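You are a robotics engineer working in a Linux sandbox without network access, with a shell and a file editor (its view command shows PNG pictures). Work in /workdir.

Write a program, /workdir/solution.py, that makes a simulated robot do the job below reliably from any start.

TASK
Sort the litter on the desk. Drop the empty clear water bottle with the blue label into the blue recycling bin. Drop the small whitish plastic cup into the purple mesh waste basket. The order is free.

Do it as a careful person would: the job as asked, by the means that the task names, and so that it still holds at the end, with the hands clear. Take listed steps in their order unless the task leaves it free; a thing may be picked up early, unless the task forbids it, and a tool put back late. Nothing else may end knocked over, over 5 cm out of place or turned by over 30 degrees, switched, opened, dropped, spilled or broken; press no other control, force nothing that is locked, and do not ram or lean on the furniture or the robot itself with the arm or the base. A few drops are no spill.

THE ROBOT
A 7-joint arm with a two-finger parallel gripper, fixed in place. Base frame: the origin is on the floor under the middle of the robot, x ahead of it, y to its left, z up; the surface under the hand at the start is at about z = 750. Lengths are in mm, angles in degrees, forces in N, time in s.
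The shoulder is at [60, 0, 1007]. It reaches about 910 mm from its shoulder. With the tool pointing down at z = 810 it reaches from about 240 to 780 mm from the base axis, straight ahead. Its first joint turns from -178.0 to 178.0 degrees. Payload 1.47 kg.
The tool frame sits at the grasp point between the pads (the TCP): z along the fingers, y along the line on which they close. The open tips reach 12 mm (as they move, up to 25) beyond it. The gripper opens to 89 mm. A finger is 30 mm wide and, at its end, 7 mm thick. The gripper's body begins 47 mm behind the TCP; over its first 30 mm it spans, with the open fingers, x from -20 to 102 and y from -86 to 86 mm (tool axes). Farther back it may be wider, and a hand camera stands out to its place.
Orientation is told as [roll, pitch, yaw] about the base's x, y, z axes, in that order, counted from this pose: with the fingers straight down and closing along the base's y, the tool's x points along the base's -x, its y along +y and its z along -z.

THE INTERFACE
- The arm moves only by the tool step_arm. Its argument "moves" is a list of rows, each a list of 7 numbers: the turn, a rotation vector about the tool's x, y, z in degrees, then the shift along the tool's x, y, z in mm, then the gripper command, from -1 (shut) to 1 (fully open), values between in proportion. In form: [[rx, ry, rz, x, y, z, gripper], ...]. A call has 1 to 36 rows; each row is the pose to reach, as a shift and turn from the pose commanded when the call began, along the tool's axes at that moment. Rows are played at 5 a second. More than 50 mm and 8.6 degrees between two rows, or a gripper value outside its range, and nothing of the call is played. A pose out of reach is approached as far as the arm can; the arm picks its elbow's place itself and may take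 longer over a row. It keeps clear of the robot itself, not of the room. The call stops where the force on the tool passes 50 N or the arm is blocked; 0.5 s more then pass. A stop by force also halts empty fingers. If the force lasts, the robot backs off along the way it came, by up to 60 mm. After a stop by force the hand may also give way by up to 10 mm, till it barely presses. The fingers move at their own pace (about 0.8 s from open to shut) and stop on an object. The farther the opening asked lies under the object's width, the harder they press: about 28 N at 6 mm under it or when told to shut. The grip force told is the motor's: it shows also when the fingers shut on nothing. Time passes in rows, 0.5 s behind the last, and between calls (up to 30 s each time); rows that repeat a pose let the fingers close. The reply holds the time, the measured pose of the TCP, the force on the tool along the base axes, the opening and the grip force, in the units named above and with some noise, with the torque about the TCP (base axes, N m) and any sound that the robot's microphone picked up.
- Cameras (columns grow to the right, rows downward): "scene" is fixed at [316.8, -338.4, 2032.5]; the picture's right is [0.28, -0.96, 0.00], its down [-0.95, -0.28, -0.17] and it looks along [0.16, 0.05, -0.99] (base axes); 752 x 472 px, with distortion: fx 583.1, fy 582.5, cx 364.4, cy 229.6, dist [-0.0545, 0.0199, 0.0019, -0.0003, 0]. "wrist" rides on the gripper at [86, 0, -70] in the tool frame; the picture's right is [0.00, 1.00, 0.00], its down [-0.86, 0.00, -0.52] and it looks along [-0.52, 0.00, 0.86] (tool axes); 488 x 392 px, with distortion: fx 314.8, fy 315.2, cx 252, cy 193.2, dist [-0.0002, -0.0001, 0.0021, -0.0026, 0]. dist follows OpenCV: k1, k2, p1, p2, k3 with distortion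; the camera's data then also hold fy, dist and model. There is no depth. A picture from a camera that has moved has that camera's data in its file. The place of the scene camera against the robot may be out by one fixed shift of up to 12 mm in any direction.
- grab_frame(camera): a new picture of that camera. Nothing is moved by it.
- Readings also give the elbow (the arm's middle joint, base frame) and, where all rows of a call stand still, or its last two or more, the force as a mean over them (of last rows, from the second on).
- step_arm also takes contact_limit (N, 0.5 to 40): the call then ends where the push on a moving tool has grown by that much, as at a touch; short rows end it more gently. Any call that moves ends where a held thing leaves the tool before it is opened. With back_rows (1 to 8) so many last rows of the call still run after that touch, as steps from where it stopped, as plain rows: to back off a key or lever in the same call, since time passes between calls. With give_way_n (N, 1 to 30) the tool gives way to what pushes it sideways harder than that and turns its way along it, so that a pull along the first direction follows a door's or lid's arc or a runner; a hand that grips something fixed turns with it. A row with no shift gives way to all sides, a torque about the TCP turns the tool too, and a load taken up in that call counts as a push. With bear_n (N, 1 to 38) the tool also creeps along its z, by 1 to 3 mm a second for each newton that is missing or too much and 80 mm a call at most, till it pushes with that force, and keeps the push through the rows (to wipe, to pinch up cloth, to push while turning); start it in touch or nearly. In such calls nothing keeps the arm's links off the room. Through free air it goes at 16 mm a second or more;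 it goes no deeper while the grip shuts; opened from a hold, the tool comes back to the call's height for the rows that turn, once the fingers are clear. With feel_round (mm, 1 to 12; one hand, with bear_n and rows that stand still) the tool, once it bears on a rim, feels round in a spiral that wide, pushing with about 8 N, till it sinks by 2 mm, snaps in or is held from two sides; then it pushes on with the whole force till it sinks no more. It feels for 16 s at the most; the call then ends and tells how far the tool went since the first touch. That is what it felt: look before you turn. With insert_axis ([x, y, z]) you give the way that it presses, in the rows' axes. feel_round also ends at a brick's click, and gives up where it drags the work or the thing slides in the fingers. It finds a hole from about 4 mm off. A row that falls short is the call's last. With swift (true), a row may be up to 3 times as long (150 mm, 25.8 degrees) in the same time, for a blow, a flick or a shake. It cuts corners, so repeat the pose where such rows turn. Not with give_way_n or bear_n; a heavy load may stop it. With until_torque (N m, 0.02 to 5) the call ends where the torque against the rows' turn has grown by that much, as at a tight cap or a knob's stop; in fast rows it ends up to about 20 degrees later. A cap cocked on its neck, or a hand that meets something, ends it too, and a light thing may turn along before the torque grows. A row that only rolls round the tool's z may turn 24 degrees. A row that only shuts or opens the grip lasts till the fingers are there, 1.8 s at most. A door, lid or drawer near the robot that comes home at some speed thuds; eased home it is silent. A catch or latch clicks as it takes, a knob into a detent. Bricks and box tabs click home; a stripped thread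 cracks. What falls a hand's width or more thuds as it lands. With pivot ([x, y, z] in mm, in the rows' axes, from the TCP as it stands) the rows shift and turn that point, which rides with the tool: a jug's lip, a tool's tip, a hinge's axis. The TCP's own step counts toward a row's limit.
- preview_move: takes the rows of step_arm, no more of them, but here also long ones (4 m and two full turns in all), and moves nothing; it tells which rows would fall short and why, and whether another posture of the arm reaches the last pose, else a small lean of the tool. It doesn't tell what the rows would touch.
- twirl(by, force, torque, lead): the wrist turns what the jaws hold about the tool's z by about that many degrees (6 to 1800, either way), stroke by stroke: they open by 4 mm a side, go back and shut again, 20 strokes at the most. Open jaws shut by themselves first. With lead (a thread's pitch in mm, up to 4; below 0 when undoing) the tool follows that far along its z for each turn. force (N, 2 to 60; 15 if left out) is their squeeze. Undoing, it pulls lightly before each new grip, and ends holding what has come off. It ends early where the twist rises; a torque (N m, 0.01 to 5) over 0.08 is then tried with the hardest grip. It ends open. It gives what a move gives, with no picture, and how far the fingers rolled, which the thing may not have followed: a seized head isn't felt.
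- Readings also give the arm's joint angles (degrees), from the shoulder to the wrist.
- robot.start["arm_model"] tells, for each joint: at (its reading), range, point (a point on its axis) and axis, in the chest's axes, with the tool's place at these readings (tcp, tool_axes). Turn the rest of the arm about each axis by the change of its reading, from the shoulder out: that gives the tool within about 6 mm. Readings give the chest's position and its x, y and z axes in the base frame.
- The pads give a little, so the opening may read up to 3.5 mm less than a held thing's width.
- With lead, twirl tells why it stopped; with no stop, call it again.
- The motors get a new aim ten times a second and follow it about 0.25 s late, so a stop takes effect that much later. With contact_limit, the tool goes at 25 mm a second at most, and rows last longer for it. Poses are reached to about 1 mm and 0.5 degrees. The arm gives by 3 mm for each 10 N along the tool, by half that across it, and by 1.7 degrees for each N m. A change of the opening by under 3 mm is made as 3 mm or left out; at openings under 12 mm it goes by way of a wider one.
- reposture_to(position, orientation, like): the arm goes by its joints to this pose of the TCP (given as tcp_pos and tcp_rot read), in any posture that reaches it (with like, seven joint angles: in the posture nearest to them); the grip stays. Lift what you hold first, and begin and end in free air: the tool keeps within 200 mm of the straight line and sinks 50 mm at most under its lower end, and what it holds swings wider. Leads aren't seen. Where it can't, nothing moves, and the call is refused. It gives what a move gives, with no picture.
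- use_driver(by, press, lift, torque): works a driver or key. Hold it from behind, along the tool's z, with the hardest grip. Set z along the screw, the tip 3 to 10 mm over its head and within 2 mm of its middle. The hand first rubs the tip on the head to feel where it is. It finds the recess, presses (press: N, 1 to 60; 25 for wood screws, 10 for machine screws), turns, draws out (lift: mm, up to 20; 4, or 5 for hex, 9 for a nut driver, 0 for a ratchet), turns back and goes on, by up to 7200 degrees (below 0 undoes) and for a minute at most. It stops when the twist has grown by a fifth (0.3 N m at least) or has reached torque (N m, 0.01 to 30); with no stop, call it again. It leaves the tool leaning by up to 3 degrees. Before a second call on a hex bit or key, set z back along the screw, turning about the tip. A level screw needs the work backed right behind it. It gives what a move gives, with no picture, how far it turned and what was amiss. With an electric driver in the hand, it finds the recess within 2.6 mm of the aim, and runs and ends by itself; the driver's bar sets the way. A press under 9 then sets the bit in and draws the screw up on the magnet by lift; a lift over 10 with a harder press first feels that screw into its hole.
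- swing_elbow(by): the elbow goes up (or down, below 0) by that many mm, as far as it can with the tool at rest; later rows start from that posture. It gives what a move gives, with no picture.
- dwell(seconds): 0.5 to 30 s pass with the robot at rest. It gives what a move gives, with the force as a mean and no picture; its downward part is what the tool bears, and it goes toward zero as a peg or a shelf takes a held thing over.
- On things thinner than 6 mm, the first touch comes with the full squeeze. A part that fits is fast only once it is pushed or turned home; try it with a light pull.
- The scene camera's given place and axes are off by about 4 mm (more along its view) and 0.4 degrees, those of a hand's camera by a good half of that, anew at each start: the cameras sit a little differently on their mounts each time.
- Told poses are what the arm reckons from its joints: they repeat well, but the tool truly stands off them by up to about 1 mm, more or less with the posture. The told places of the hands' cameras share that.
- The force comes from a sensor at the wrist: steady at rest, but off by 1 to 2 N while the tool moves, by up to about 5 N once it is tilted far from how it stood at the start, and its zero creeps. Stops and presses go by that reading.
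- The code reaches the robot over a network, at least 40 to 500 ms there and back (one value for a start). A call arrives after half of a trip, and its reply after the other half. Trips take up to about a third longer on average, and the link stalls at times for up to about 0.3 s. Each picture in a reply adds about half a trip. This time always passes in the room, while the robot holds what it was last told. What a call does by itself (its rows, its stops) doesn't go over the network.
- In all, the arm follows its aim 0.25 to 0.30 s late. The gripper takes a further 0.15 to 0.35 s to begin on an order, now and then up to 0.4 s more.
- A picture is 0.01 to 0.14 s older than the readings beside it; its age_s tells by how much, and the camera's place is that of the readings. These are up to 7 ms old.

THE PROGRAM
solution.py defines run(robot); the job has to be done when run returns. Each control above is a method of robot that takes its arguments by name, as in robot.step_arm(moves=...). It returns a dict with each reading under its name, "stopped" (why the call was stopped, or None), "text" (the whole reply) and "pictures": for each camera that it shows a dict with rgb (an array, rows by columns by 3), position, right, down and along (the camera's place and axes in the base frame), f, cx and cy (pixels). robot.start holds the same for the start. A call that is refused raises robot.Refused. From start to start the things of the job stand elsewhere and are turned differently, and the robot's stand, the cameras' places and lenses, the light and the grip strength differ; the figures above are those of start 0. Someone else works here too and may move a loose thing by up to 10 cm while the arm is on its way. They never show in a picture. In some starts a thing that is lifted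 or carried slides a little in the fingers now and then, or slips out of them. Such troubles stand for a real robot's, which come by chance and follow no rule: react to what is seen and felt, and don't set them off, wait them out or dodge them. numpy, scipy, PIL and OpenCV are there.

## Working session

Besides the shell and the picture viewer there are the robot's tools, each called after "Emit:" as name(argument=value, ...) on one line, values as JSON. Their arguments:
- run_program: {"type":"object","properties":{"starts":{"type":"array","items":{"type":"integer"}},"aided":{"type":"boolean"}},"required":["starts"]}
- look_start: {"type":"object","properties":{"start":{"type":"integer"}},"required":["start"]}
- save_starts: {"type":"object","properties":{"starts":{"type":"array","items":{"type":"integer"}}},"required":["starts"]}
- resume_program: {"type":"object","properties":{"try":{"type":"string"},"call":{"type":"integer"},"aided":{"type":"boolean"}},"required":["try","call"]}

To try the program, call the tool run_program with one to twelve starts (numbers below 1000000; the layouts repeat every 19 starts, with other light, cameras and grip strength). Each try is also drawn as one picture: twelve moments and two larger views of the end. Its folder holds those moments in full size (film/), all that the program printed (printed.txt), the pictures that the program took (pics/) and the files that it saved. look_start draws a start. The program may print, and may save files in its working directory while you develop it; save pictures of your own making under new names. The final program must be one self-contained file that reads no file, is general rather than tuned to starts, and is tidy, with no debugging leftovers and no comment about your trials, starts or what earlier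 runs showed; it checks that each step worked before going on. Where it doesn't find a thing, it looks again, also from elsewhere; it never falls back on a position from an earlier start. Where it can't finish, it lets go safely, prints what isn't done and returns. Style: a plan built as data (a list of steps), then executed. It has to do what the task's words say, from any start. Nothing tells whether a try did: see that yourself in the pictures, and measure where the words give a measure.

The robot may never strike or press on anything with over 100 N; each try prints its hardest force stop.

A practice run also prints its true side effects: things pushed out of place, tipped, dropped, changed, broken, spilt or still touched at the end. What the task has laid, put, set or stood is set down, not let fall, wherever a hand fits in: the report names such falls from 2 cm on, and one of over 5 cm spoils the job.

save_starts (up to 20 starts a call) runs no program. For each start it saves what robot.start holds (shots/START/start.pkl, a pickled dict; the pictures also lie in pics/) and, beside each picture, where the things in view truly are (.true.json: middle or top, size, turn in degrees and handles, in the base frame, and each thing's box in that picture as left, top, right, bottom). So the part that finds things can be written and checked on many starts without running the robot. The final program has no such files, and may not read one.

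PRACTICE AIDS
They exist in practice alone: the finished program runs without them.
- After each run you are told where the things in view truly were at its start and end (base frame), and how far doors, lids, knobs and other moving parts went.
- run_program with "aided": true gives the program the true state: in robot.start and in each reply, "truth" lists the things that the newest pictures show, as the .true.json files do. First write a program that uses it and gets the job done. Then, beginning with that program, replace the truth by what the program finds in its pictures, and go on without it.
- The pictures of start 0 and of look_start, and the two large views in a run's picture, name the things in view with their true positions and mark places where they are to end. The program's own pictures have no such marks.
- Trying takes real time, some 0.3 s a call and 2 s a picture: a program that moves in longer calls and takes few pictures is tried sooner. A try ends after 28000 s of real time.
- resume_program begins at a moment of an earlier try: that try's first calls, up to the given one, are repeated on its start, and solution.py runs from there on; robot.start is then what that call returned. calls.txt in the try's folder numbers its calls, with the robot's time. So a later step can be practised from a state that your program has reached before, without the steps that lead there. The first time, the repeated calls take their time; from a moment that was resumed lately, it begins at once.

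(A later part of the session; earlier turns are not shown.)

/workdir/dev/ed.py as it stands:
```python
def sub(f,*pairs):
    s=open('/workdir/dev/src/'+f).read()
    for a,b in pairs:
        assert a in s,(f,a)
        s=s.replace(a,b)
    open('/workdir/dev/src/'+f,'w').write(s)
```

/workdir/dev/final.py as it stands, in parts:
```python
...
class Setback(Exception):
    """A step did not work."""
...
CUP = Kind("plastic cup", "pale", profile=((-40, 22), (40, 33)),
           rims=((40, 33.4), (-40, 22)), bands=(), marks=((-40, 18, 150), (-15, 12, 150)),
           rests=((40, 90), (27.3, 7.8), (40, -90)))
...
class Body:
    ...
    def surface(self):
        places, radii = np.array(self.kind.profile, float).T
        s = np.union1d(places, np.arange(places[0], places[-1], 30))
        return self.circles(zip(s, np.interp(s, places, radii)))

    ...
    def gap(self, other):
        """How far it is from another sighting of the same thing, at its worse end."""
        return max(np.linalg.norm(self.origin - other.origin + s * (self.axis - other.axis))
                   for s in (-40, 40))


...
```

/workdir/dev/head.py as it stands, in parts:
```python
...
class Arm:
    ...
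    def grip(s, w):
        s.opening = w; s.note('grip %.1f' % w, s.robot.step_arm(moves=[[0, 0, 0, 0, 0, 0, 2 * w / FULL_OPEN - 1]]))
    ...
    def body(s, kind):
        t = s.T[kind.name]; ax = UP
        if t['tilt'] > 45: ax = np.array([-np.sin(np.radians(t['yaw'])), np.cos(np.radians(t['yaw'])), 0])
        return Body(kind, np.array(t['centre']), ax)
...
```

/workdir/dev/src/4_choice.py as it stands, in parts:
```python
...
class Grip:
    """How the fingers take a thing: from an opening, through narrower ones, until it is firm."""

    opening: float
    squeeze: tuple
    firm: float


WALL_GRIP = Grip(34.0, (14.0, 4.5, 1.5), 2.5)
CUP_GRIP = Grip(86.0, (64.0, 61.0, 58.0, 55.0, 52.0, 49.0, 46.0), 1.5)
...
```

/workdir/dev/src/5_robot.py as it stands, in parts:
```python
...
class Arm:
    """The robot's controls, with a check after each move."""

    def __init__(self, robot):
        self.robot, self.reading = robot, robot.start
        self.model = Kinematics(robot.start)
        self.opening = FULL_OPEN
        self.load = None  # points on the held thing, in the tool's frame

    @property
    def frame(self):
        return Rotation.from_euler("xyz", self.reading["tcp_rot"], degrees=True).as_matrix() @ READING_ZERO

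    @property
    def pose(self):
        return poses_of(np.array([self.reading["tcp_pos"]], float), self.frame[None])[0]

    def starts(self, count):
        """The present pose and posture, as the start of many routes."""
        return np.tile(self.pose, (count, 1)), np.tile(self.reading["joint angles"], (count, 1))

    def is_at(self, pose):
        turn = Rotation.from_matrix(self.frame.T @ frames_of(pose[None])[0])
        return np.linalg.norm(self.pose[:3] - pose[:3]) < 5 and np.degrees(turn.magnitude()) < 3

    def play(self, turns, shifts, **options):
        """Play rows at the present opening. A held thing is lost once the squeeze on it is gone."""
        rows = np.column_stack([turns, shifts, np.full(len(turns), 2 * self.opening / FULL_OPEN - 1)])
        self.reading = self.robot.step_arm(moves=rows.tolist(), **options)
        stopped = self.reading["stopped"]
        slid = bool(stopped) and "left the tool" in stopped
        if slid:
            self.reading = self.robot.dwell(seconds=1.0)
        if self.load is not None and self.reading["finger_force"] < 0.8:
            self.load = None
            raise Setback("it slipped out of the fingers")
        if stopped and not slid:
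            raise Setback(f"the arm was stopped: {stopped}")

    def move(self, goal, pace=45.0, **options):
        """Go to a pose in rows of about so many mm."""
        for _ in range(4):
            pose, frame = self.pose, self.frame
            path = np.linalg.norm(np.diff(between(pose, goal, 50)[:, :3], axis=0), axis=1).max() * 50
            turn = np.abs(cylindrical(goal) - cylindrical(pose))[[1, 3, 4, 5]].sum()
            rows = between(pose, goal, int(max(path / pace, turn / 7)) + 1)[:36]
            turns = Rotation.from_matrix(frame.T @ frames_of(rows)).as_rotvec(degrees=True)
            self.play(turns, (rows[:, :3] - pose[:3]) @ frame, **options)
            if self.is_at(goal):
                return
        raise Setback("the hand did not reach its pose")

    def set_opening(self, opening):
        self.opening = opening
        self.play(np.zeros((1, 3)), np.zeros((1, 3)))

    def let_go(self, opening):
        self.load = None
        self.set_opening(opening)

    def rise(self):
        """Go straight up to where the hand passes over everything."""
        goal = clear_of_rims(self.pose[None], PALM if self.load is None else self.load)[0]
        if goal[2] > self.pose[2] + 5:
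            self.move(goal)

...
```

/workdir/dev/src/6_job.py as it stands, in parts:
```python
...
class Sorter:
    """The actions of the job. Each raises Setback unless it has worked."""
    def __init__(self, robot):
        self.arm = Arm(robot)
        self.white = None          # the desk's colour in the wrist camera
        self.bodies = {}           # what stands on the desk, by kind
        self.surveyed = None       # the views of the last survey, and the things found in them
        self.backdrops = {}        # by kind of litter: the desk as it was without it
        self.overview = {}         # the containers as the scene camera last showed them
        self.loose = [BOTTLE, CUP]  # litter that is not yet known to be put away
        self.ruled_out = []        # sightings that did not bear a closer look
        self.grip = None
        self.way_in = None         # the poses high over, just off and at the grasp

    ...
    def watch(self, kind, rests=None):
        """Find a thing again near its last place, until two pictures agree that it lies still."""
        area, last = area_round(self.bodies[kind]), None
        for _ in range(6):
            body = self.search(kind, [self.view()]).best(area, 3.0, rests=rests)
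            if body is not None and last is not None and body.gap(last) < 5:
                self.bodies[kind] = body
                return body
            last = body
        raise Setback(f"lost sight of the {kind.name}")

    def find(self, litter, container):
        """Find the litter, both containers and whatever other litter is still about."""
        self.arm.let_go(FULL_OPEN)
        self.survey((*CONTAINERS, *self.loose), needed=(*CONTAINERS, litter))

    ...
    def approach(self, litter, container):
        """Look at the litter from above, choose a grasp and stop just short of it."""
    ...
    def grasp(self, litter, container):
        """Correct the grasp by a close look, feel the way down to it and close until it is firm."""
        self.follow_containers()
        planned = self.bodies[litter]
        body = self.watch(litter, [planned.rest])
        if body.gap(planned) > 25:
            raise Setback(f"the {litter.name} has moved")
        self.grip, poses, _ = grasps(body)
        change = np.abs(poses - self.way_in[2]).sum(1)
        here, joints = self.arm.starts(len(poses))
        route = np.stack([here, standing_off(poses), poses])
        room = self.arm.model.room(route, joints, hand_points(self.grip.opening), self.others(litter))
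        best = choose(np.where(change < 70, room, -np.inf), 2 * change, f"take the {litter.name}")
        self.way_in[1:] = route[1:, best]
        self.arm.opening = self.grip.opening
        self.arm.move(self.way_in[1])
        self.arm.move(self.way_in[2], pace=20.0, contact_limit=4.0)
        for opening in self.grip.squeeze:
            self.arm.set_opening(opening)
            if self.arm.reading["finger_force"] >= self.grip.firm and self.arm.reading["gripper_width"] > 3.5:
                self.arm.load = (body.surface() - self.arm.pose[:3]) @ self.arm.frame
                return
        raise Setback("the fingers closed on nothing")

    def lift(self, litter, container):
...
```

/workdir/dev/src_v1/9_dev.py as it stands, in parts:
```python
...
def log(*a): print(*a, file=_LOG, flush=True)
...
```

```bash
cd /workdir; grep -B5 -A5 "== lift" runs/018_start100/log.txt | head -11 | cut -c1-150; echo; grep -v "see \|choose\|CHOSE" runs/018_start107/log.txt | grep -B5 -A4 "== lift" | head -48 | cut -c1-140 | sed 's/J \[[^]]*\]//'; grep -A2 "^131" runs/018_start107/log.txt | cut -c1-130; grep -B8 "SETBACK grasp lost" runs/018_start101/log.txt | cut -c1-130
```

```text
    CHOSE take the plastic cup room 31 cost 5
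25 step 31.0 [390, -273, 878] J [-39, -3, -2, 138, 8, 42, 27] F [0.0, -0.1, 0.1] w 33.6 f 0.0
26 step 33.8 [396, -273, 826] J [-38, 4, -2, 139, 11, 33, 25] F [0.1, -0.1, 0.2] w 33.6 f 0.1
27 step 35.3 [396, -273, 826] J [-38, 4, -2, 139, 11, 33, 26] F [0.0, -0.1, 0.1] w 13.6 f 0.1
28 step 36.5 [396, -273, 826] J [-38, 4, -2, 139, 11, 33, 26] F [0.0, -0.1, 0.1] w 7.6 f 8.6
== lift
29 step 37.7 [390, -274, 878] J [-39, -3, -3, 137, 8, 42, 27] F [0.0, -0.2, -0.1] w 3.6 f 0.0 stopped in row 2: the held thing left the tool; the comm
30 dwel 39.3 [390, -274, 878] J [-39, -3, -3, 137, 8, 42, 27] F [-0.1, -0.1, -0.1] w 3.6 f 0.0
SETBACK lift it slipped out of the fingers ([424.0, -268.0, 790.0], 79.0, 0)
== back_off
31 step 40.7 [390, -274, 878] J [-39, -3, -3, 137, 8, 42, 27] F [-0.1, -0.3, 0.0] w 33.6 f 0.0

== grasp
25 step 30.0 [398, 260, 878]  F [0.0, 0.4, -0.1] w 33.5 f 0.0
26 step 32.7 [403, 255, 825]  F [-0.1, 0.3, -0.1] w 33.5 f 0.0
27 step 34.1 [403, 255, 826]  F [0.0, 0.2, -0.3] w 13.7 f 0.0
28 step 35.3 [403, 255, 826]  F [-0.1, 0.2, 0.1] w 7.9 f 10.7
== lift
29 step 36.3 [398, 261, 877]  F [0.3, 0.2, -0.5] w 7.9 f 0.6
SETBACK lift it slipped out of the fingers ([412.0, 237.0, 840.0], 96.0, 2)
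== back_off
30 step 37.5 [399, 261, 877]  F [0.2, 0.1, -0.3] w 33.8 f 0.0
--
57 step 99.6 [363, 292, 778]  F [0.0, 0.1, 0.2] w 88.6 f 0.1
58 step 101.0 [363, 292, 778]  F [-0.1, -0.1, 0.1] w 63.7 f 0.0
59 step 102.3 [363, 292, 778]  F [0.0, 0.2, 0.0] w 60.5 f 0.0
60 step 103.7 [363, 292, 778]  F [-0.1, 0.1, 0.3] w 58.0 f 1.1
61 step 104.7 [363, 293, 778]  F [-0.3, 0.1, 0.8] w 56.5 f 3.3
== lift
62 step 106.0 [363, 292, 830]  F [0.0, 0.4, -0.2] w 54.7 f 0.1 stopped in row 2: the held thing left the tool; 
63 dwel 107.5 [363, 292, 830]  F [0.0, 0.6, -0.5] w 54.7 f 0.0
SETBACK lift it slipped out of the fingers ([343.0, 315.0, 779.0], 45.0, 83)
== back_off
--
91 step 171.2 [348, 306, 778]  F [0.0, 0.3, 0.1] w 85.7 f 0.0
92 step 172.4 [348, 306, 779]  F [0.1, 0.3, -0.1] w 63.7 f 0.1
93 step 173.7 [348, 306, 779]  F [0.2, 0.0, 0.0] w 60.8 f 0.1
94 step 175.1 [348, 306, 779]  F [0.2, 0.3, 0.4] w 58.0 f 0.8
95 step 176.2 [348, 306, 779]  F [-0.9, 0.7, 2.1] w 56.9 f 3.7
== lift
96 step 177.2 [348, 306, 830]  F [0.3, 0.4, -0.2] w 56.5 f 0.0
SETBACK lift it slipped out of the fingers ([323.0, 351.0, 787.0], 71.0, 68)
== back_off
97 step 178.7 [348, 306, 830]  F [0.3, 0.3, -0.1] w 86.0 f 0.0
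--
124 step 241.1 [319, 369, 779]  F [0.0, 0.8, 0.1] w 86.0 f 0.1
125 step 242.5 [319, 369, 778]  F [-0.1, 0.5, 0.3] w 64.1 f 0.1
126 step 243.9 [319, 369, 778]  F [0.1, 0.6, 0.0] w 60.8 f 0.0
127 step 245.2 [319, 369, 778]  F [0.1, 0.6, 0.0] w 58.3 f 0.0
128 step 246.4 [319, 369, 779]  F [-0.2, 0.8, 1.0] w 56.9 f 2.9
== lift
129 step 247.4 [319, 368, 829]  F [0.3, 0.1, -0.3] w 56.9 f 2.8
130 step 250.2 [320, 370, 1140]  F [-0.2, 0.3, -0.1] w 56.9 f 3.1
== carry
131 step 254.2 [601, 86, 1139]  F [0.1, 0.3, 0.2] w 55.4 f 1.1 stopped in row 13: the held thing left the tool
--
== grasp
166 step 299.2 [593, 218, 836]  F [0.4, 0.2, 0.0] w 85.7 f 0.1
167 step 302.0 [592, 218, 784]  F [0.0, 0.4, -0.1] w 85.7 f 0.0
168 step 303.2 [592, 218, 784]  F [0.0, 0.4, 0.0] w 64.4 f 0.1
131 step 254.2 [601, 86, 1139] J [24, 4, -16, 88, 1, 75, -34] F [0.1, 0.3, 0.2] w 55.4 f 1.1 stopped in row 13: the held thing lef
132 dwel 255.8 [601, 86, 1139] J [24, 4, -16, 88, 1, 75, -34] F [0.0, 0.3, 0.0] w 55.4 f 1.4
133 step 259.6 [509, -491, 1139] J [-13, 20, -43, 81, 18, 56, -10] F [0.1, 0.4, -0.7] w 55.4 f 0.8
    see recycling bin 90 1 fit 0.79 ([457.0, -29.0], 0) err [-9.0, 3.0] tilt 0 0.1s
    see waste basket 90 1 fit 0.84 ([513.0, -426.0], 0) err [-13.0, -3.0] tilt 0 0.0s
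    see water bottle 0 1 fit 0.48 ([570.0, 270.0], 177) err [-10.0, -1.0] tilt 90 0.7s
    see water bottle 0 1 fit 0.47 ([574.0, 268.0], 179) err [-6.0, -1.0] tilt 90 0.7s
    see water bottle 0 1 fit 0.48 ([582.0, 268.0], 178) err [2.0, -1.0] tilt 90 0.7s
    see water bottle 0 1 fit 0.49 ([572.0, 268.0], -179) err [-8.0, 0.0] tilt 90 0.7s
    see water bottle 0 1 fit 0.50 ([582.0, 268.0], 178) err [2.0, -1.0] tilt 90 0.8s
    see water bottle 0 1 fit 0.47 ([573.0, 269.0], -178) err [-7.0, 1.0] tilt 90 0.7s
SETBACK grasp lost sight of the water bottle ([610.0, 269.0, 781.0], 89.0, 90)
```

```bash
cd /workdir; grep -h -B2 "crack" runs/00[5-9]_*/log.txt runs/010_*/log.txt | grep -v look | sed 's/J \[[^]]*\]//' | grep -o "^[0-9]* [a-z]* [0-9.]* \|w [0-9.]* f [0-9.]*\|crack\|^--" | tr '\n' ' ' | sed 's/-- /\n/g' | head -20; echo; for f in runs/009_*/log.txt runs/010_*/log.txt; do echo $f $(grep -o "w [0-9.]* f [0-9.]*" $f | awk '$2<12 && $4>2{print $4}' | sort -n | awk '{a[NR]=$1}END{print NR, a[1], a[int(NR/2)], a[NR]}') across $(grep -o "w [0-9.]* f [0-9.]*" $f | awk '$2>40 && $4>2{print $4}' | sort -n | awk '{a[NR]=$1}END{print NR, a[1], a[int(NR/2)], a[NR]}'); done;  for f in runs/00[78]_*/log.txt; do echo $f $(grep -c crack $f) $(grep -o "w [0-9.]* f [0-9.]*" $f | awk '$2>40 && $4>2{print $4}' | sort -n | awk '{a[NR]=$1}END{print NR, a[1], a[int(NR/2)], a[int(NR*.9)], a[NR]}'); done
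```

```text
29 grip 68.0  w 68.0 f 0.0 30 grip 62.0  w 61.3 f 23.0 31 lift 53.7  w 62.4 f 0.1 crack 
20 grip 68.0  w 67.6 f 0.0 21 grip 65.0  w 64.7 f 0.5 22 grip 62.0  w 61.9 f 0.1 crack 
32 move 47.4  w 80.1 f 0.1 33 grip 68.0  w 68.1 f 0.0 34 grip 62.0  w 57.7 f 14.9 crack 
88 move 119.5  w 80.4 f 0.1 89 grip 68.0  w 68.4 f 0.0 90 grip 62.0  w 62.1 f 0.1 crack 
99 grip 68.0  w 67.9 f 0.1 100 grip 62.0  w 61.9 f 8.3 101 updown 143.8  w 71.5 f 0.1 crack 
38 move 58.2  w 79.6 f 0.0 39 grip 69.3  w 69.5 f 0.1 40 close 61.9  w 58.0 f 3.2 crack 
260 move 428.7  w 79.9 f 0.1 261 grip 67.5  w 68.0 f 0.0 262 close 433.1  w 60.1 f 0.1 crack 
32 move 48.4  w 80.1 f 0.0 33 grip 67.7  w 68.1 f 0.0 34 close 52.6  w 61.2 f 1.4 crack 
runs/009_start1/log.txt 9 5.7 23.3 28.2 across 0
runs/009_start6/log.txt 9 4.7 18.6 22.0 across 0
runs/010_start1/log.txt 0 across 0
runs/010_start18/log.txt 120 4.8 21.3 25.0 across 120 6.1 8.6 15.5
runs/010_start4/log.txt 120 3.3 9.9 21.1 across 120 5.5 9.3 11.1
runs/010_start7/log.txt 120 2.3 8.2 19.0 across 120 5.3 6.8 10.1
runs/007_start1/log.txt 1 6 2.3 2.6 4.1 4.2
runs/007_start18/log.txt 1 5 3.3 3.4 12.6 14.9
runs/007_start20/log.txt 1 38 2.1 3.0 4.3 5.1
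runs/007_start22/log.txt 0 0
runs/007_start3/log.txt 0 30 2.2 3.0 4.6 19.2
runs/007_start37/log.txt 0 0
runs/007_start39/log.txt 1 36 2.1 3.8 5.4 10.4
runs/007_start41/log.txt 0 157 2.1 3.6 5.1 16.2
runs/008_start22/log.txt 0 269 2.1 3.9 5.2 6.6
runs/008_start25/log.txt 1 24 2.2 4.0 4.8 7.4
runs/008_start3/log.txt 1 262 2.1 3.9 5.3 7.8
runs/008_start41/log.txt 0 267 2.2 4.3 5.2 10.2
runs/008_start6/log.txt 1 108 2.1 4.5 5.5 6.9
runs/008_start60/log.txt 0 269 2.1 3.9 4.9 6.1
```

```bash
cd /workdir; python3 - <<'E'
import sys; sys.path.insert(0,'/workdir/dev')
from ed import sub
sub('4_choice.py',("WALL_GRIP = Grip(34.0, (14.0, 4.5, 1.5), 2.5)","WALL_GRIP = Grip(34.0, (14.0, 0.0), 10.0)"))
sub('5_robot.py',
("""        self.load = None  # points on the held thing, in the tool's frame
""","""        self.grip = None  # how the fingers take the thing that is being fetched
        self.load = None  # points on the held thing, in the tool's frame
"""),
('''        """Play rows at the present opening. A held thing is lost once the squeeze on it is gone."""
''','''        """Play rows at the present opening."""
'''),
('''        slid = bool(stopped) and "left the tool" in stopped
        if slid:
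            self.reading = self.robot.dwell(seconds=1.0)
        if self.load is not None and self.reading["finger_force"] < 0.8:
            self.load = None
            raise Setback("it slipped out of the fingers")
        if stopped and not slid:
            raise Setback(f"the arm was stopped: {stopped}")
''','''        if stopped and "left the tool" not in stopped:
            raise Setback(f"the arm was stopped: {stopped}")
'''),
('''@ frame, **options)
''','''@ frame, **options)
            self.check_hold()
'''),
('''    def let_go(self, opening):''','''    @property
    def squeeze(self):
        """The force on what lies between the fingers; none if they have met."""
        return self.reading["finger_force"] if self.reading["gripper_width"] > 3.5 else 0.0

    def tighten(self):
        """Close the fingers step by step until the grip is firm; tell whether they hold anything."""
        for opening in self.grip.steps:
            if opening < self.opening and self.squeeze < self.grip.firm:
                self.set_opening(opening)
        return self.squeeze > 1.0

    def check_hold(self):
        """If a held thing has slid or the grip has slackened, let it settle and grip it again."""
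        if self.load is not None and (self.reading["stopped"] or self.squeeze < self.grip.firm / 2):
            self.reading = self.robot.dwell(seconds=1.0)
            if not self.tighten():
                self.load = None
                raise Setback("it slipped out of the fingers")

    def let_go(self, opening):'''))
sub('4_choice.py',("    squeeze: tuple\n","    steps: tuple\n"))
sub('6_job.py',("        self.grip = None\n",""),
('''        for opening in self.grip.squeeze:
            self.arm.set_opening(opening)
            if self.arm.reading["finger_force"] >= self.grip.firm and self.arm.reading["gripper_width"] > 3.5:
                self.arm.load = (body.surface() - self.arm.pose[:3]) @ self.arm.frame
                return
        raise Setback("the fingers closed on nothing")
''','''        if not self.arm.tighten():
            raise Setback("the fingers closed on nothing")
        self.arm.load = (body.surface() - self.arm.pose[:3]) @ self.arm.frame
'''),
("body.gap(last) < 5","body.gap(last) < 8"),
("self.grip","self.arm.grip"))
E
cat > dev/src/grip_test.py <<'E'

# ======== grip trials
def trials(self, litter, container):
    a = self.arm
    for i in range(40):
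        a.let_go(a.grip.opening); a.tighten(); log('WALL', a.reading['gripper_width'], a.reading['finger_force'])
        if a.squeeze < 1: break
    a.load = (self.bodies[CUP].surface() - a.pose[:3]) @ a.frame
    a.move(self.way_in[1]); g = self.way_in[1].copy(); g[:3] = 470, 120, 900; g[4] = 50; a.move(g); a.let_go(30); a.reading = a.robot.dwell(seconds=4); a.rise()
    self.find(litter, container); self.approach(litter, container); self.grasp(litter, container)
    for last in (52, 49, 46):
        for i in range(14):
            a.let_go(70); F = []
            for o in range(61, last - 1, -3): a.set_opening(o); F.append((a.reading['gripper_width'], a.reading['finger_force']))
            log('LYING', last, *F)
    a.let_go(86); a.move(self.way_in[1]); a.rise()
CHORES = CHORES[:1]
ROUTINE = ROUTINE[:3] + ((trials, Sorter.find, 0),)
E
sh dev/build.sh dev/src/grip_test.py; grep -n "arm.grip" dev/final.py | cut -c1-150
```

```text
782:        self.arm.grip, poses, cost = grasps(self.bodies[litter])
787:        room = self.arm.model.room(route, joints, hand_points(self.arm.grip.opening), self.others(litter))
811:        self.arm.grip, poses, _ = grasps(body)
815:        room = self.arm.model.room(route, joints, hand_points(self.arm.grip.opening), self.others(litter))
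818:        self.arm.opening = self.arm.grip.opening
865:        if self.arm.load is None and self.arm.grip is not None:
866:            self.arm.let_go(max(self.arm.opening, self.arm.grip.opening))
876:            self.arm.let_go(self.arm.grip.opening)
```

Emit:
run_program(starts=[1,18,7], aided=true)

```text
start 1: the program ran to its end; ended at 732 s after 439 calls; force stops 0; side effects: cup broken; picture: runs/019_start1/film.png
truly, at the start (base frame, mm): empty water bottle middle [660.0, 219.0, 781.0], turned 89.0 degrees; recycling bin middle [491.0, -268.0, 885.0], turned -162.0 degrees; plastic cup middle [430.0, 249.0, 790.0], turned -149.0 degrees; waste basket middle [607.0, -559.0, 872.0], turned -176.0 degrees
truly, at the end (base frame, mm): empty water bottle middle [660.0, 219.0, 781.0], turned 89.0 degrees; recycling bin middle [491.0, -268.0, 885.0], turned -162.0 degrees; plastic cup middle [500.0, 82.0, 778.0], turned -152.0 degrees; waste basket middle [607.0, -559.0, 872.0], turned -176.0 degrees
truly, parts that move: small power strip switch turns from -12 (shut) to 12 (open) degrees: 12 at the start, 12 to 12 on the way, 12 at the end
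NOT DONE: could not get the plastic cup into the waste basket.

start 18: the program ran to its end; ended at 681 s after 451 calls; force stops 0; side effects: cup broken; picture: runs/019_start18/film.png
truly, at the start (base frame, mm): empty water bottle middle [610.0, 169.0, 781.0], turned 89.0 degrees; recycling bin middle [491.0, -256.0, 885.0], turned -171.0 degrees; plastic cup middle [388.0, 159.0, 790.0], turned 45.0 degrees; waste basket middle [524.0, -519.0, 872.0], turned 0.0 degrees
truly, at the end (base frame, mm): empty water bottle middle [610.0, 169.0, 781.0], turned 89.0 degrees; recycling bin middle [491.0, -256.0, 885.0], turned -171.0 degrees; plastic cup middle [480.0, 74.0, 773.0], turned -166.0 degrees; waste basket middle [524.0, -519.0, 872.0], turned 0.0 degrees
truly, parts that move: small power strip switch turns from -12 (shut) to 12 (open) degrees: 12 at the start, 12 to 12 on the way, 12 at the end
grasp (plastic cup): the plastic cup has moved
NOT DONE: could not get the plastic cup into the waste basket.

start 7: the program ran to its end; ended at 579 s after 437 calls; force stops 0; side effects: none; picture: runs/019_start7/film.png
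truly, at the start (base frame, mm): empty water bottle middle [710.0, 169.0, 781.0], turned 89.0 degrees; recycling bin middle [626.0, -200.0, 885.0], turned -91.0 degrees; plastic cup middle [450.0, 58.0, 790.0], turned 159.0 degrees; waste basket middle [622.0, -595.0, 872.0], turned 127.0 degrees
truly, at the end (base frame, mm): empty water bottle middle [710.0, 169.0, 781.0], turned 89.0 degrees; recycling bin middle [626.0, -200.0, 885.0], turned -91.0 degrees; plastic cup middle [467.0, 149.0, 790.0], turned 166.0 degrees; waste basket middle [622.0, -595.0, 872.0], turned 127.0 degrees
truly, parts that move: small power strip switch turns from -12 (shut) to 12 (open) degrees: 12 at the start, 12 to 12 on the way, 12 at the end
NOT DONE: could not get the plastic cup into the waste basket.
```

```bash
cd /workdir; for s in 1 18 7; do f=runs/019_start$s/log.txt; echo == $s $(grep -c WALL $f) $(grep WALL $f | awk '{printf "%s/%s ",$2,$3}' | cut -c1-150); grep LYING $f | awk 'NR%7==1' | cut -c1-150; grep -B1 crack $f | cut -c1-170 | head -4; done
```

```text
== 1 40 7.3/28.5 7.3/28.1 7.3/28.3 7.3/27.8 7.3/27.8 7.3/28.0 7.3/27.8 7.3/27.9 7.3/27.5 7.3/27.7 7.3/27.9 7.3/27.7 7.3/27.7 7.3/27.8 7.3/27.5 7.3/27.7 7.3/28
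LYING 52 (60.3, 0.0) (58.0, 1.3) (56.4, 3.2) (54.3, 7.3)
LYING 52 (60.8, 0.1) (57.7, 0.2) (54.9, 0.8) (52.0, 0.1)
LYING 49 (60.8, 0.0) (57.7, 0.2) (54.9, 0.1) (52.0, 0.4) (49.9, 4.5)
LYING 49 (60.8, 0.1) (58.0, 0.1) (54.9, 0.1) (52.5, 0.8) (50.4, 4.9)
LYING 46 (60.8, 0.0) (57.7, 0.0) (54.9, 0.1) (51.5, 0.0) (48.9, 0.3) (48.1, 4.8)
LYING 46 (60.3, 0.0) (57.7, 0.0) (54.3, 0.1) (51.5, 0.0) (48.9, 0.5) (47.3, 2.8)
202 step 351.6 [499, 86, 778] J [9, 15, 2, 134, -1, 31, 79] F [0.0, -0.2, 0.6] w 55.6 f 1.9
203 step 354.4 [499, 86, 779] J [9, 15, 2, 134, -1, 31, 79] F [0.0, -0.1, 0.2] w 55.9 f 1.6 heard: crack stopped in row 1: the held thing left the tool; the commanded pos
== 18 40 7.3/27.9 7.3/27.6 7.3/28.5 7.3/28.0 7.3/28.0 7.3/27.7 7.3/27.8 7.3/28.0 7.3/27.7 7.3/27.6 7.3/27.6 7.3/27.3 7.3/28.2 7.3/27.9 7.3/27.8 7.3/27.7 7.3/27
LYING 52 (60.3, 0.1) (57.7, 0.0) (55.1, 1.9) (53.6, 5.9)
LYING 52 (60.3, 0.0) (57.2, 0.0) (54.3, 0.5) (52.8, 3.2)
LYING 49 (60.3, 0.1) (57.7, 0.1) (54.9, 0.8) (52.8, 3.1) (51.2, 5.8)
LYING 49 (60.8, 0.0) (57.7, 0.1) (54.9, 0.1) (52.8, 2.3) (51.2, 5.5)
LYING 46 (60.8, 0.0) (58.0, 0.1) (54.9, 0.0) (52.0, 1.2) (49.9, 4.5) (48.9, 9.0)
LYING 46 (60.3, 0.1) (57.7, 0.1) (54.3, 0.0) (52.5, 1.5) (50.7, 6.0) (49.7, 10.3)
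335 step 515.0 [477, 82, 780] J [8, 8, 3, 147, 2, 14, 82] F [0.3, -0.3, 0.1] w 54.9 f 0.3
336 step 517.3 [477, 82, 780] J [8, 8, 3, 147, 2, 14, 83] F [0.1, -0.3, 0.4] w 55.9 f 0.0 heard: crack
== 7 40 7.1/22.2 7.1/22.2 7.1/21.7 7.1/21.7 7.1/22.6 7.1/21.9 7.1/21.3 7.1/21.9 7.1/22.3 7.1/22.1 7.1/21.8 7.1/22.3 7.1/21.9 7.1/22.2 7.1/21.9 7.1/21.6 7.1/22
LYING 52 (61.2, 0.1) (58.4, 0.2) (55.2, 0.1) (52.4, 0.1)
LYING 52 (61.2, 0.0) (58.0, 0.1) (55.2, 0.1) (52.0, 0.1)
LYING 49 (60.7, 0.1) (57.5, 0.1) (54.7, 0.2) (51.5, 0.2) (48.8, 0.1)
LYING 49 (61.2, 0.1) (58.4, 0.0) (55.2, 0.0) (52.4, 0.0) (49.2, 0.2)
LYING 46 (60.7, 0.1) (58.0, 0.1) (54.7, 0.1) (52.0, 0.2) (48.8, 0.0) (46.0, 0.1)
LYING 46 (60.5, 0.1) (57.5, 0.1) (54.5, 0.0) (51.5, 0.1) (48.3, 0.1) (45.3, 0.0)
```

```bash
cd /workdir && sh dev/build.sh && wc -l dev/src/*.py dev/final.py solution.py && cat dev/build.sh
```

```text
   104 dev/src/1_things.py
   195 dev/src/2_seeing.py
   153 dev/src/3_arm.py
   112 dev/src/4_choice.py
   119 dev/src/5_robot.py
   195 dev/src/6_job.py
    64 dev/src/7_plan.py
    46 dev/src/9_dev.py
    15 dev/src/drop_test.py
    11 dev/src/end_test.py
    18 dev/src/grip_test.py
   942 dev/final.py
   988 solution.py
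  2962 total
cd /workdir; cat dev/src/[1-7]_*.py > dev/final.py
if [ "$1" = final ]; then cp dev/final.py solution.py; else cat dev/final.py dev/src/9_dev.py $1 > solution.py; fi
```

```bash
cd /workdir && cat dev/src/1_things.py dev/src/2_*.py
```

```text
"""Sort the litter on a desk: the cup into the waste basket, the bottle into the recycling bin.

Each thing is a body of revolution, found by fitting its outline and colour to the wrist
camera's pictures. Grasps and drops are chosen among many candidates by the room that they
leave for the hand and the arm. Units are mm, degrees, N and s, in the robot's base frame.
"""
from contextlib import suppress
from dataclasses import dataclass, replace
from typing import Callable

import cv2
import numpy as np
from scipy.spatial.transform import Rotation

DESK = 750.0
UP = np.array([0.0, 0.0, 1.0])


class Setback(Exception):
    """A step did not work."""


def unit(vectors):
    return vectors / np.maximum(np.linalg.norm(vectors, axis=-1, keepdims=True), 1e-9)


def combinations(*values):
    """Every combination of the given values, one to a row."""
    return np.stack(np.meshgrid(*values, indexing="ij"), -1).reshape(-1, len(values)).astype(float)


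# ---------------------------------------------------------------- the things


@dataclass(frozen=True)
class Kind:
    """A body of revolution. Circles are given as (place along the axis, radius)."""

    name: str
    colour: str
    profile: tuple  # circles that make up its wall
    rims: tuple     # circles seen as an edge all round
    bands: tuple    # circles seen as an edge on the near side only
    marks: tuple    # arcs that show its colour: a circle, and how far round from the near side
    rests: tuple    # how it can rest, likeliest first: (height of its origin, slope of its axis)
    coloured: float = 1.0  # the share of its marks that show the colour however it is turned


CUP = Kind("plastic cup", "pale", profile=((-40, 22), (40, 33)),
           rims=((40, 33.4), (-40, 22)), bands=(), marks=((-40, 18, 150), (-15, 12, 150)),
           rests=((40, 90), (27.3, 7.8), (40, -90)))
BOTTLE = Kind("water bottle", "blue",
              profile=((-140, 31), (-75, 31), (-55, 28), (-30, 31.5), (30, 31.5), (42, 28),
                       (55, 21), (63, 14), (70, 15.5), (84, 15.5)),
              rims=(), bands=((-27, 31.5), (27, 31.5), (70, 15.5), (84, 15.5)),
              marks=((-16, 30, 65), (0, 30, 65), (16, 30, 65)), rests=((31.5, 0),), coloured=0.45)
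BIN = Kind("recycling bin", "blue", profile=((0, 98), (270, 120)),
           rims=((270, 119),), bands=(), marks=((270, 108, 150), (270, 60, 150)), rests=((0, 90),))
BASKET = Kind("waste basket", "purple", profile=((0, 78), (243, 110)),
              rims=((243, 110),), bands=(), marks=((243, 104, 150), (243, 98, 150)), rests=((0, 90),))
CONTAINERS = (BIN, BASKET)


@dataclass(frozen=True)
class Body:
    """A thing in its place."""

    kind: Kind
    origin: np.ndarray
    axis: np.ndarray

    @property
    def rest(self):
        return min(self.kind.rests, key=lambda rest: abs(np.sin(np.radians(rest[1])) - self.axis[2]))

    def circles(self, circles, count=16):
        """Points on some of its circles."""
        u = unit(np.cross(self.axis, [0.48, 0.6, 0.64]))
        angle = np.linspace(0, 2 * np.pi, count, endpoint=False)[:, None]
        spokes = np.cos(angle) * u + np.sin(angle) * np.cross(self.axis, u)
        return np.vstack([self.origin + s * self.axis + r * spokes for s, r in circles])

    def surface(self):
        places, radii = np.array(self.kind.profile, float).T
        s = np.union1d(places, np.arange(places[0], places[-1], 30))
        return self.circles(zip(s, np.interp(s, places, radii)))

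    def distance(self, points):
        """From the points to its wall; a container is hollow, anything else solid."""
        places, radii = np.array(self.kind.profile, float).T
        s = (points - self.origin) @ self.axis
        side = np.linalg.norm(points - self.origin - s[..., None] * self.axis, axis=-1)
        side -= np.interp(s, places, radii)
        if self.kind in CONTAINERS:
            side = np.abs(side) - 4
        end = np.maximum(s - places[-1], places[0] - s)
        outside = np.hypot(np.maximum(side, 0), np.maximum(end, 0))
        return outside + np.minimum(np.maximum(side, end), 0)

    def gap(self, other):
        """How far it is from another sighting of the same thing, at its worse end."""
        return max(np.linalg.norm(self.origin - other.origin + s * (self.axis - other.axis))
                   for s in (-40, 40))


# ---------------------------------------------------------------- seeing

DESK_AREA = ((220, 820), (-780, 480))
LEAST_FIT, CLEAR_FIT = 0.3, 0.55


def log_colours(picture):
    return np.log(cv2.GaussianBlur(np.asarray(picture, np.float32), (0, 0), 1.2) + 4)


def desk_colour(pictures):
    """The colour of the desk, which fills the brighter half of the pictures."""
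    pixels = np.vstack([log_colours(picture["rgb"]).reshape(-1, 3) for picture in pictures])
    return np.median(pixels[pixels[:, 1] > np.median(pixels[:, 1])], axis=0)


def edge_directions(rgb):
    """The doubled angle of the edge at each pixel, as a vector that is short where in doubt."""
    grey = np.sqrt(rgb.mean(axis=2) + 10)
    detail = cv2.GaussianBlur(grey, (0, 0), 1.3) - cv2.GaussianBlur(grey, (0, 0), 5)
    dx, dy = (cv2.Sobel(detail, cv2.CV_32F, *order, scale=1 / 8) for order in ((1, 0), (0, 1)))
    tensor = np.dstack([dy * dy - dx * dx, -2 * dx * dy, dx * dx + dy * dy])
    tensor = cv2.GaussianBlur(tensor, (0, 0), 1.4)
    grain = np.percentile(tensor[..., 2], 30)
    return tensor[..., :2] / (tensor[..., 2:] + grain + 3e-5)


class View:
    """A picture, reduced to its edge directions and colours."""

    def __init__(self, picture, white, covers):
        self.eye = np.array(picture["position"], float)
        self.axes = np.array([picture["right"], picture["down"], picture["along"]], float)
        self.lens = np.array([[picture["f"], 0, picture["cx"]],
                              [0, picture.get("fy", picture["f"]), picture["cy"]], [0, 0, 1]])
        rgb = cv2.undistort(np.asarray(picture["rgb"], np.float32), self.lens,
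                            np.array(picture.get("dist", [0.0] * 5), float))
        red, green, blue = np.moveaxis(log_colours(rgb) - white, 2, 0)
        warm, cool = red - green, blue - green
        self.colours = {
            "blue": cool - warm > 0.7,
            "purple": (warm + cool > 0.17) & (warm > 0.03) & (cool > 0.06) & (warm < 0.4),
            "grey": (warm + cool < 0.17) & (cool - warm < 0.6) & (green > -2.0),
            "pale": (np.abs(warm) < 0.16) & (np.abs(cool) < 0.16) & (green > -1.0)}
        self.edges = edge_directions(rgb)
        self.open = np.zeros(rgb.shape[:2], np.float32)
        self.open[6:-6, 6:-6] = 1
        for points in covers:
            self.open *= 1 - self.region(points)

    def project(self, points):
        seen = (points - self.eye) @ (self.lens @ self.axes).T
        return (seen[..., :2] / np.maximum(seen[..., 2:], 1)).astype(np.float32)

    def region(self, points):
        """The pixels that the hull of the points covers."""
        mask = np.zeros(self.edges.shape[:2], np.uint8)
        ahead = points[(points - self.eye) @ self.axes[2] > 5]
        if len(ahead) > 2:
            cv2.fillConvexPoly(mask, cv2.convexHull(self.project(ahead).astype(np.int32)), 1)
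        return mask

    def on_body(self, origins, axes, s, r, angle):
        """Pixels of points on many bodies, with the angle counted from the side facing the eye."""
        across = unit(np.cross(axes, self.eye - origins))
        frames = np.stack([axes, np.cross(across, axes), across], 1)
        local = np.stack(np.broadcast_arrays(s, r * np.cos(angle), r * np.sin(angle)), -1)
        return self.project(origins[:, None] + local @ frames)

    def colour_votes(self, kind, origins, axes, unhidden):
        """For each placing: how many of its marks show its colour, and how many are in view."""
        s, r, angle = np.array([(s, r, angle) for s, r, spread in kind.marks
                                for angle in np.radians(np.linspace(-spread, spread, 6))]).T
        layers = np.dstack([self.colours[kind.colour] * unhidden, unhidden])
        return cv2.remap(layers, self.on_body(origins, axes, s, r, angle), None, cv2.INTER_LINEAR).sum(1)

    def outline(self, kind, origins, axes):
        """For each placing: the ends of short pieces of its outline, and which of them exist."""
        rise = np.sum((self.eye - origins) * axes, 1, keepdims=True)
        away = np.linalg.norm(self.eye - origins - rise * axes, axis=1, keepdims=True) + 1e-6
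        parts = []
        for s, r in kind.rims + kind.bands:
            angle = np.linspace(0, 2 * np.pi, int(r / 2) + 14)
            pixels = self.on_body(origins, axes, s, r, angle)
            shown = (np.cos((angle[1:] + angle[:-1]) / 2) > r / away) | ((s, r) in kind.rims)
            parts.append((pixels[:, :-1], pixels[:, 1:], shown))
        for (s0, r0), (s1, r1) in zip(kind.profile, kind.profile[1:]):
            grazing = (r0 + (r1 - r0) / (s1 - s0) * (rise - s0)) / away
            s, r = np.linspace((s0, r0), (s1, r1), int(min((s1 - s0) / 14, 6)) + 2).T
            for side in (-1, 1):
                pixels = self.on_body(origins, axes, s, r, side * np.arccos(np.clip(grazing, -1, 1)))
                parts.append((pixels[:, :-1], pixels[:, 1:], (np.abs(grazing) < 1) & (s[1:] > s0)))
        return [np.concatenate(part, 1) for part in zip(*parts)]

    def edge_votes(self, kind, origins, axes, unhidden):
        """For each placing: the length of outline that edges follow, in view, and in all."""
        starts, ends, shown = self.outline(kind, origins, axes)
        layers = np.dstack([self.edges * unhidden[..., None], unhidden])
        found = cv2.remap(layers, (starts + ends) / 2, None, cv2.INTER_LINEAR)
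        dx, dy = np.moveaxis(ends - starts, 2, 0)
        length = np.hypot(dx, dy) + 1e-6
        along = (found[..., 0] * (dx * dx - dy * dy) + found[..., 1] * 2 * dx * dy) / length
        followed, in_view, whole = ((v * shown).sum(1) for v in (along, found[..., 2] * length, length))
        return np.stack([followed, in_view], 1) / whole[:, None]


class Search:
    """A search for one thing in some views, leaving out the other things that are known.

    The backdrop is an earlier search that had the thing itself left out as well: whatever fits
    there is clutter.
    """

    def __init__(self, kind, views, others=(), backdrop=None):
        self.kind, self.views, self.others, self.backdrop = kind, views, list(others), backdrop
        self.masks = [view.open.copy() for view in views]
        if kind not in CONTAINERS:
            for view, mask in zip(views, self.masks):
                for body in self.others:
                    mask *= 1 - cv2.dilate(view.region(body.surface()), np.ones((11, 11), np.uint8))

    def placings(self, trials, rest):
        """Origins and axes for rows of (x, y, heading)."""
        heading, slope = np.radians(trials[:, 2]), np.radians(rest[1])
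        origins = np.column_stack([trials[:, :2], np.full(len(trials), DESK + rest[0])])
        axes = np.cos(slope) * np.column_stack([np.cos(heading), np.sin(heading), 0 * heading])
        return origins, axes + np.sin(slope) * UP

    def votes(self, count, trials, rest):
        """One kind of votes, summed over the views."""
        batches = [self.placings(batch, rest) for batch in np.array_split(trials, len(trials) // 3000 + 1)]
        return np.vstack([sum(count(view, self.kind, *batch, mask)
                              for view, mask in zip(self.views, self.masks)) for batch in batches]).T

    def colour_share(self, trials, rest):
        coloured, in_view = self.votes(View.colour_votes, trials, rest)
        return coloured / np.maximum(in_view, 4) / self.kind.coloured

    def fit(self, trials, rest):
        """How well each trial agrees with the views, from 0 to 1. Little in view counts for less."""
        followed, in_view = self.votes(View.edge_votes, trials, rest)
        agreement = followed / np.maximum(in_view + 0.1 * min(len(self.views), 6), 0.75)
        fits = agreement * np.minimum(self.colour_share(trials, rest) + 0.2, 1)
        hopeful = fits > 0.15
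        if self.backdrop is not None and hopeful.any():
            fits[hopeful] -= 1.5 * np.maximum(self.backdrop.fit(trials[hopeful], rest) - 0.08, 0)
        return fits

    def best_resting(self, rest, area, step, ruled_out):
        """The best placing that rests in a given way: on a coarse grid, then on finer ones."""
        turn = 0 if abs(rest[1]) == 90 else 12
        step *= 1.5 if turn else 1
        places = combinations(*(np.arange(low, high + 1, step) for low, high in area), [0])
        free = self.colour_share(places, rest) > 0.55
        taken = [(body.origin, body.kind.profile[0][1] + 20) for body in self.others]
        for centre, radius in taken + [(origin, 25) for origin in ruled_out]:
            free &= np.linalg.norm(places[:, :2] - centre[:2], axis=1) > radius
        if not free.any():
            return 0.0, None
        trials = (places[free, None] + combinations([0], [0], np.arange(0, 360, turn or 360))).reshape(-1, 3)
        nudges = combinations(*[(-1, 0, 1)] * 3) * (step, step, turn)
        for scale in (0.5, 0.25, 0.25, 0.12, 0.06):
            fits = self.fit(trials, rest)
            leaders = trials[np.argsort(-fits)[:40]]
            trials = np.unique((leaders[:, None] + scale * nudges).reshape(-1, 3), axis=0)
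        origins, axes = self.placings(leaders, rest)
        return fits.max(), Body(self.kind, origins[0], axes[0])

    def best(self, area, step, ruled_out=(), rests=None):
        """The thing as it is best seen in the area, or None. A less likely rest must fit better."""
        to_beat, best_body = LEAST_FIT, None
        for rest in rests or self.kind.rests:
            fit, body = self.best_resting(rest, area, step, ruled_out)
            if fit > to_beat:
                to_beat, best_body = fit + 0.05, body
            if fit > (LEAST_FIT if self.backdrop is None else CLEAR_FIT):
                break
            to_beat = max(to_beat, LEAST_FIT + 0.08)
        return best_body


def area_round(body):
    return [(centre - 130, centre + 130) for centre in body.origin[:2]]


def holds_something(container, view):
    """Whether a grey patch, too big for a hole in a mesh, shows through the container's mouth."""
    height, radius = container.kind.profile[-1]
    mouth = view.region(container.circles([(height, radius - 15)], 32)) * (view.open > 0)
    pixels_per_mm = view.lens[0, 0] / np.linalg.norm(view.eye - container.origin - 60 * UP)
    disc = cv2.getStructuringElement(cv2.MORPH_ELLIPSE, (int(26 * pixels_per_mm),) * 2)
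    patches = cv2.morphologyEx(mouth * view.colours["grey"], cv2.MORPH_OPEN, disc)
    return patches.sum() / pixels_per_mm ** 2 > 800
```

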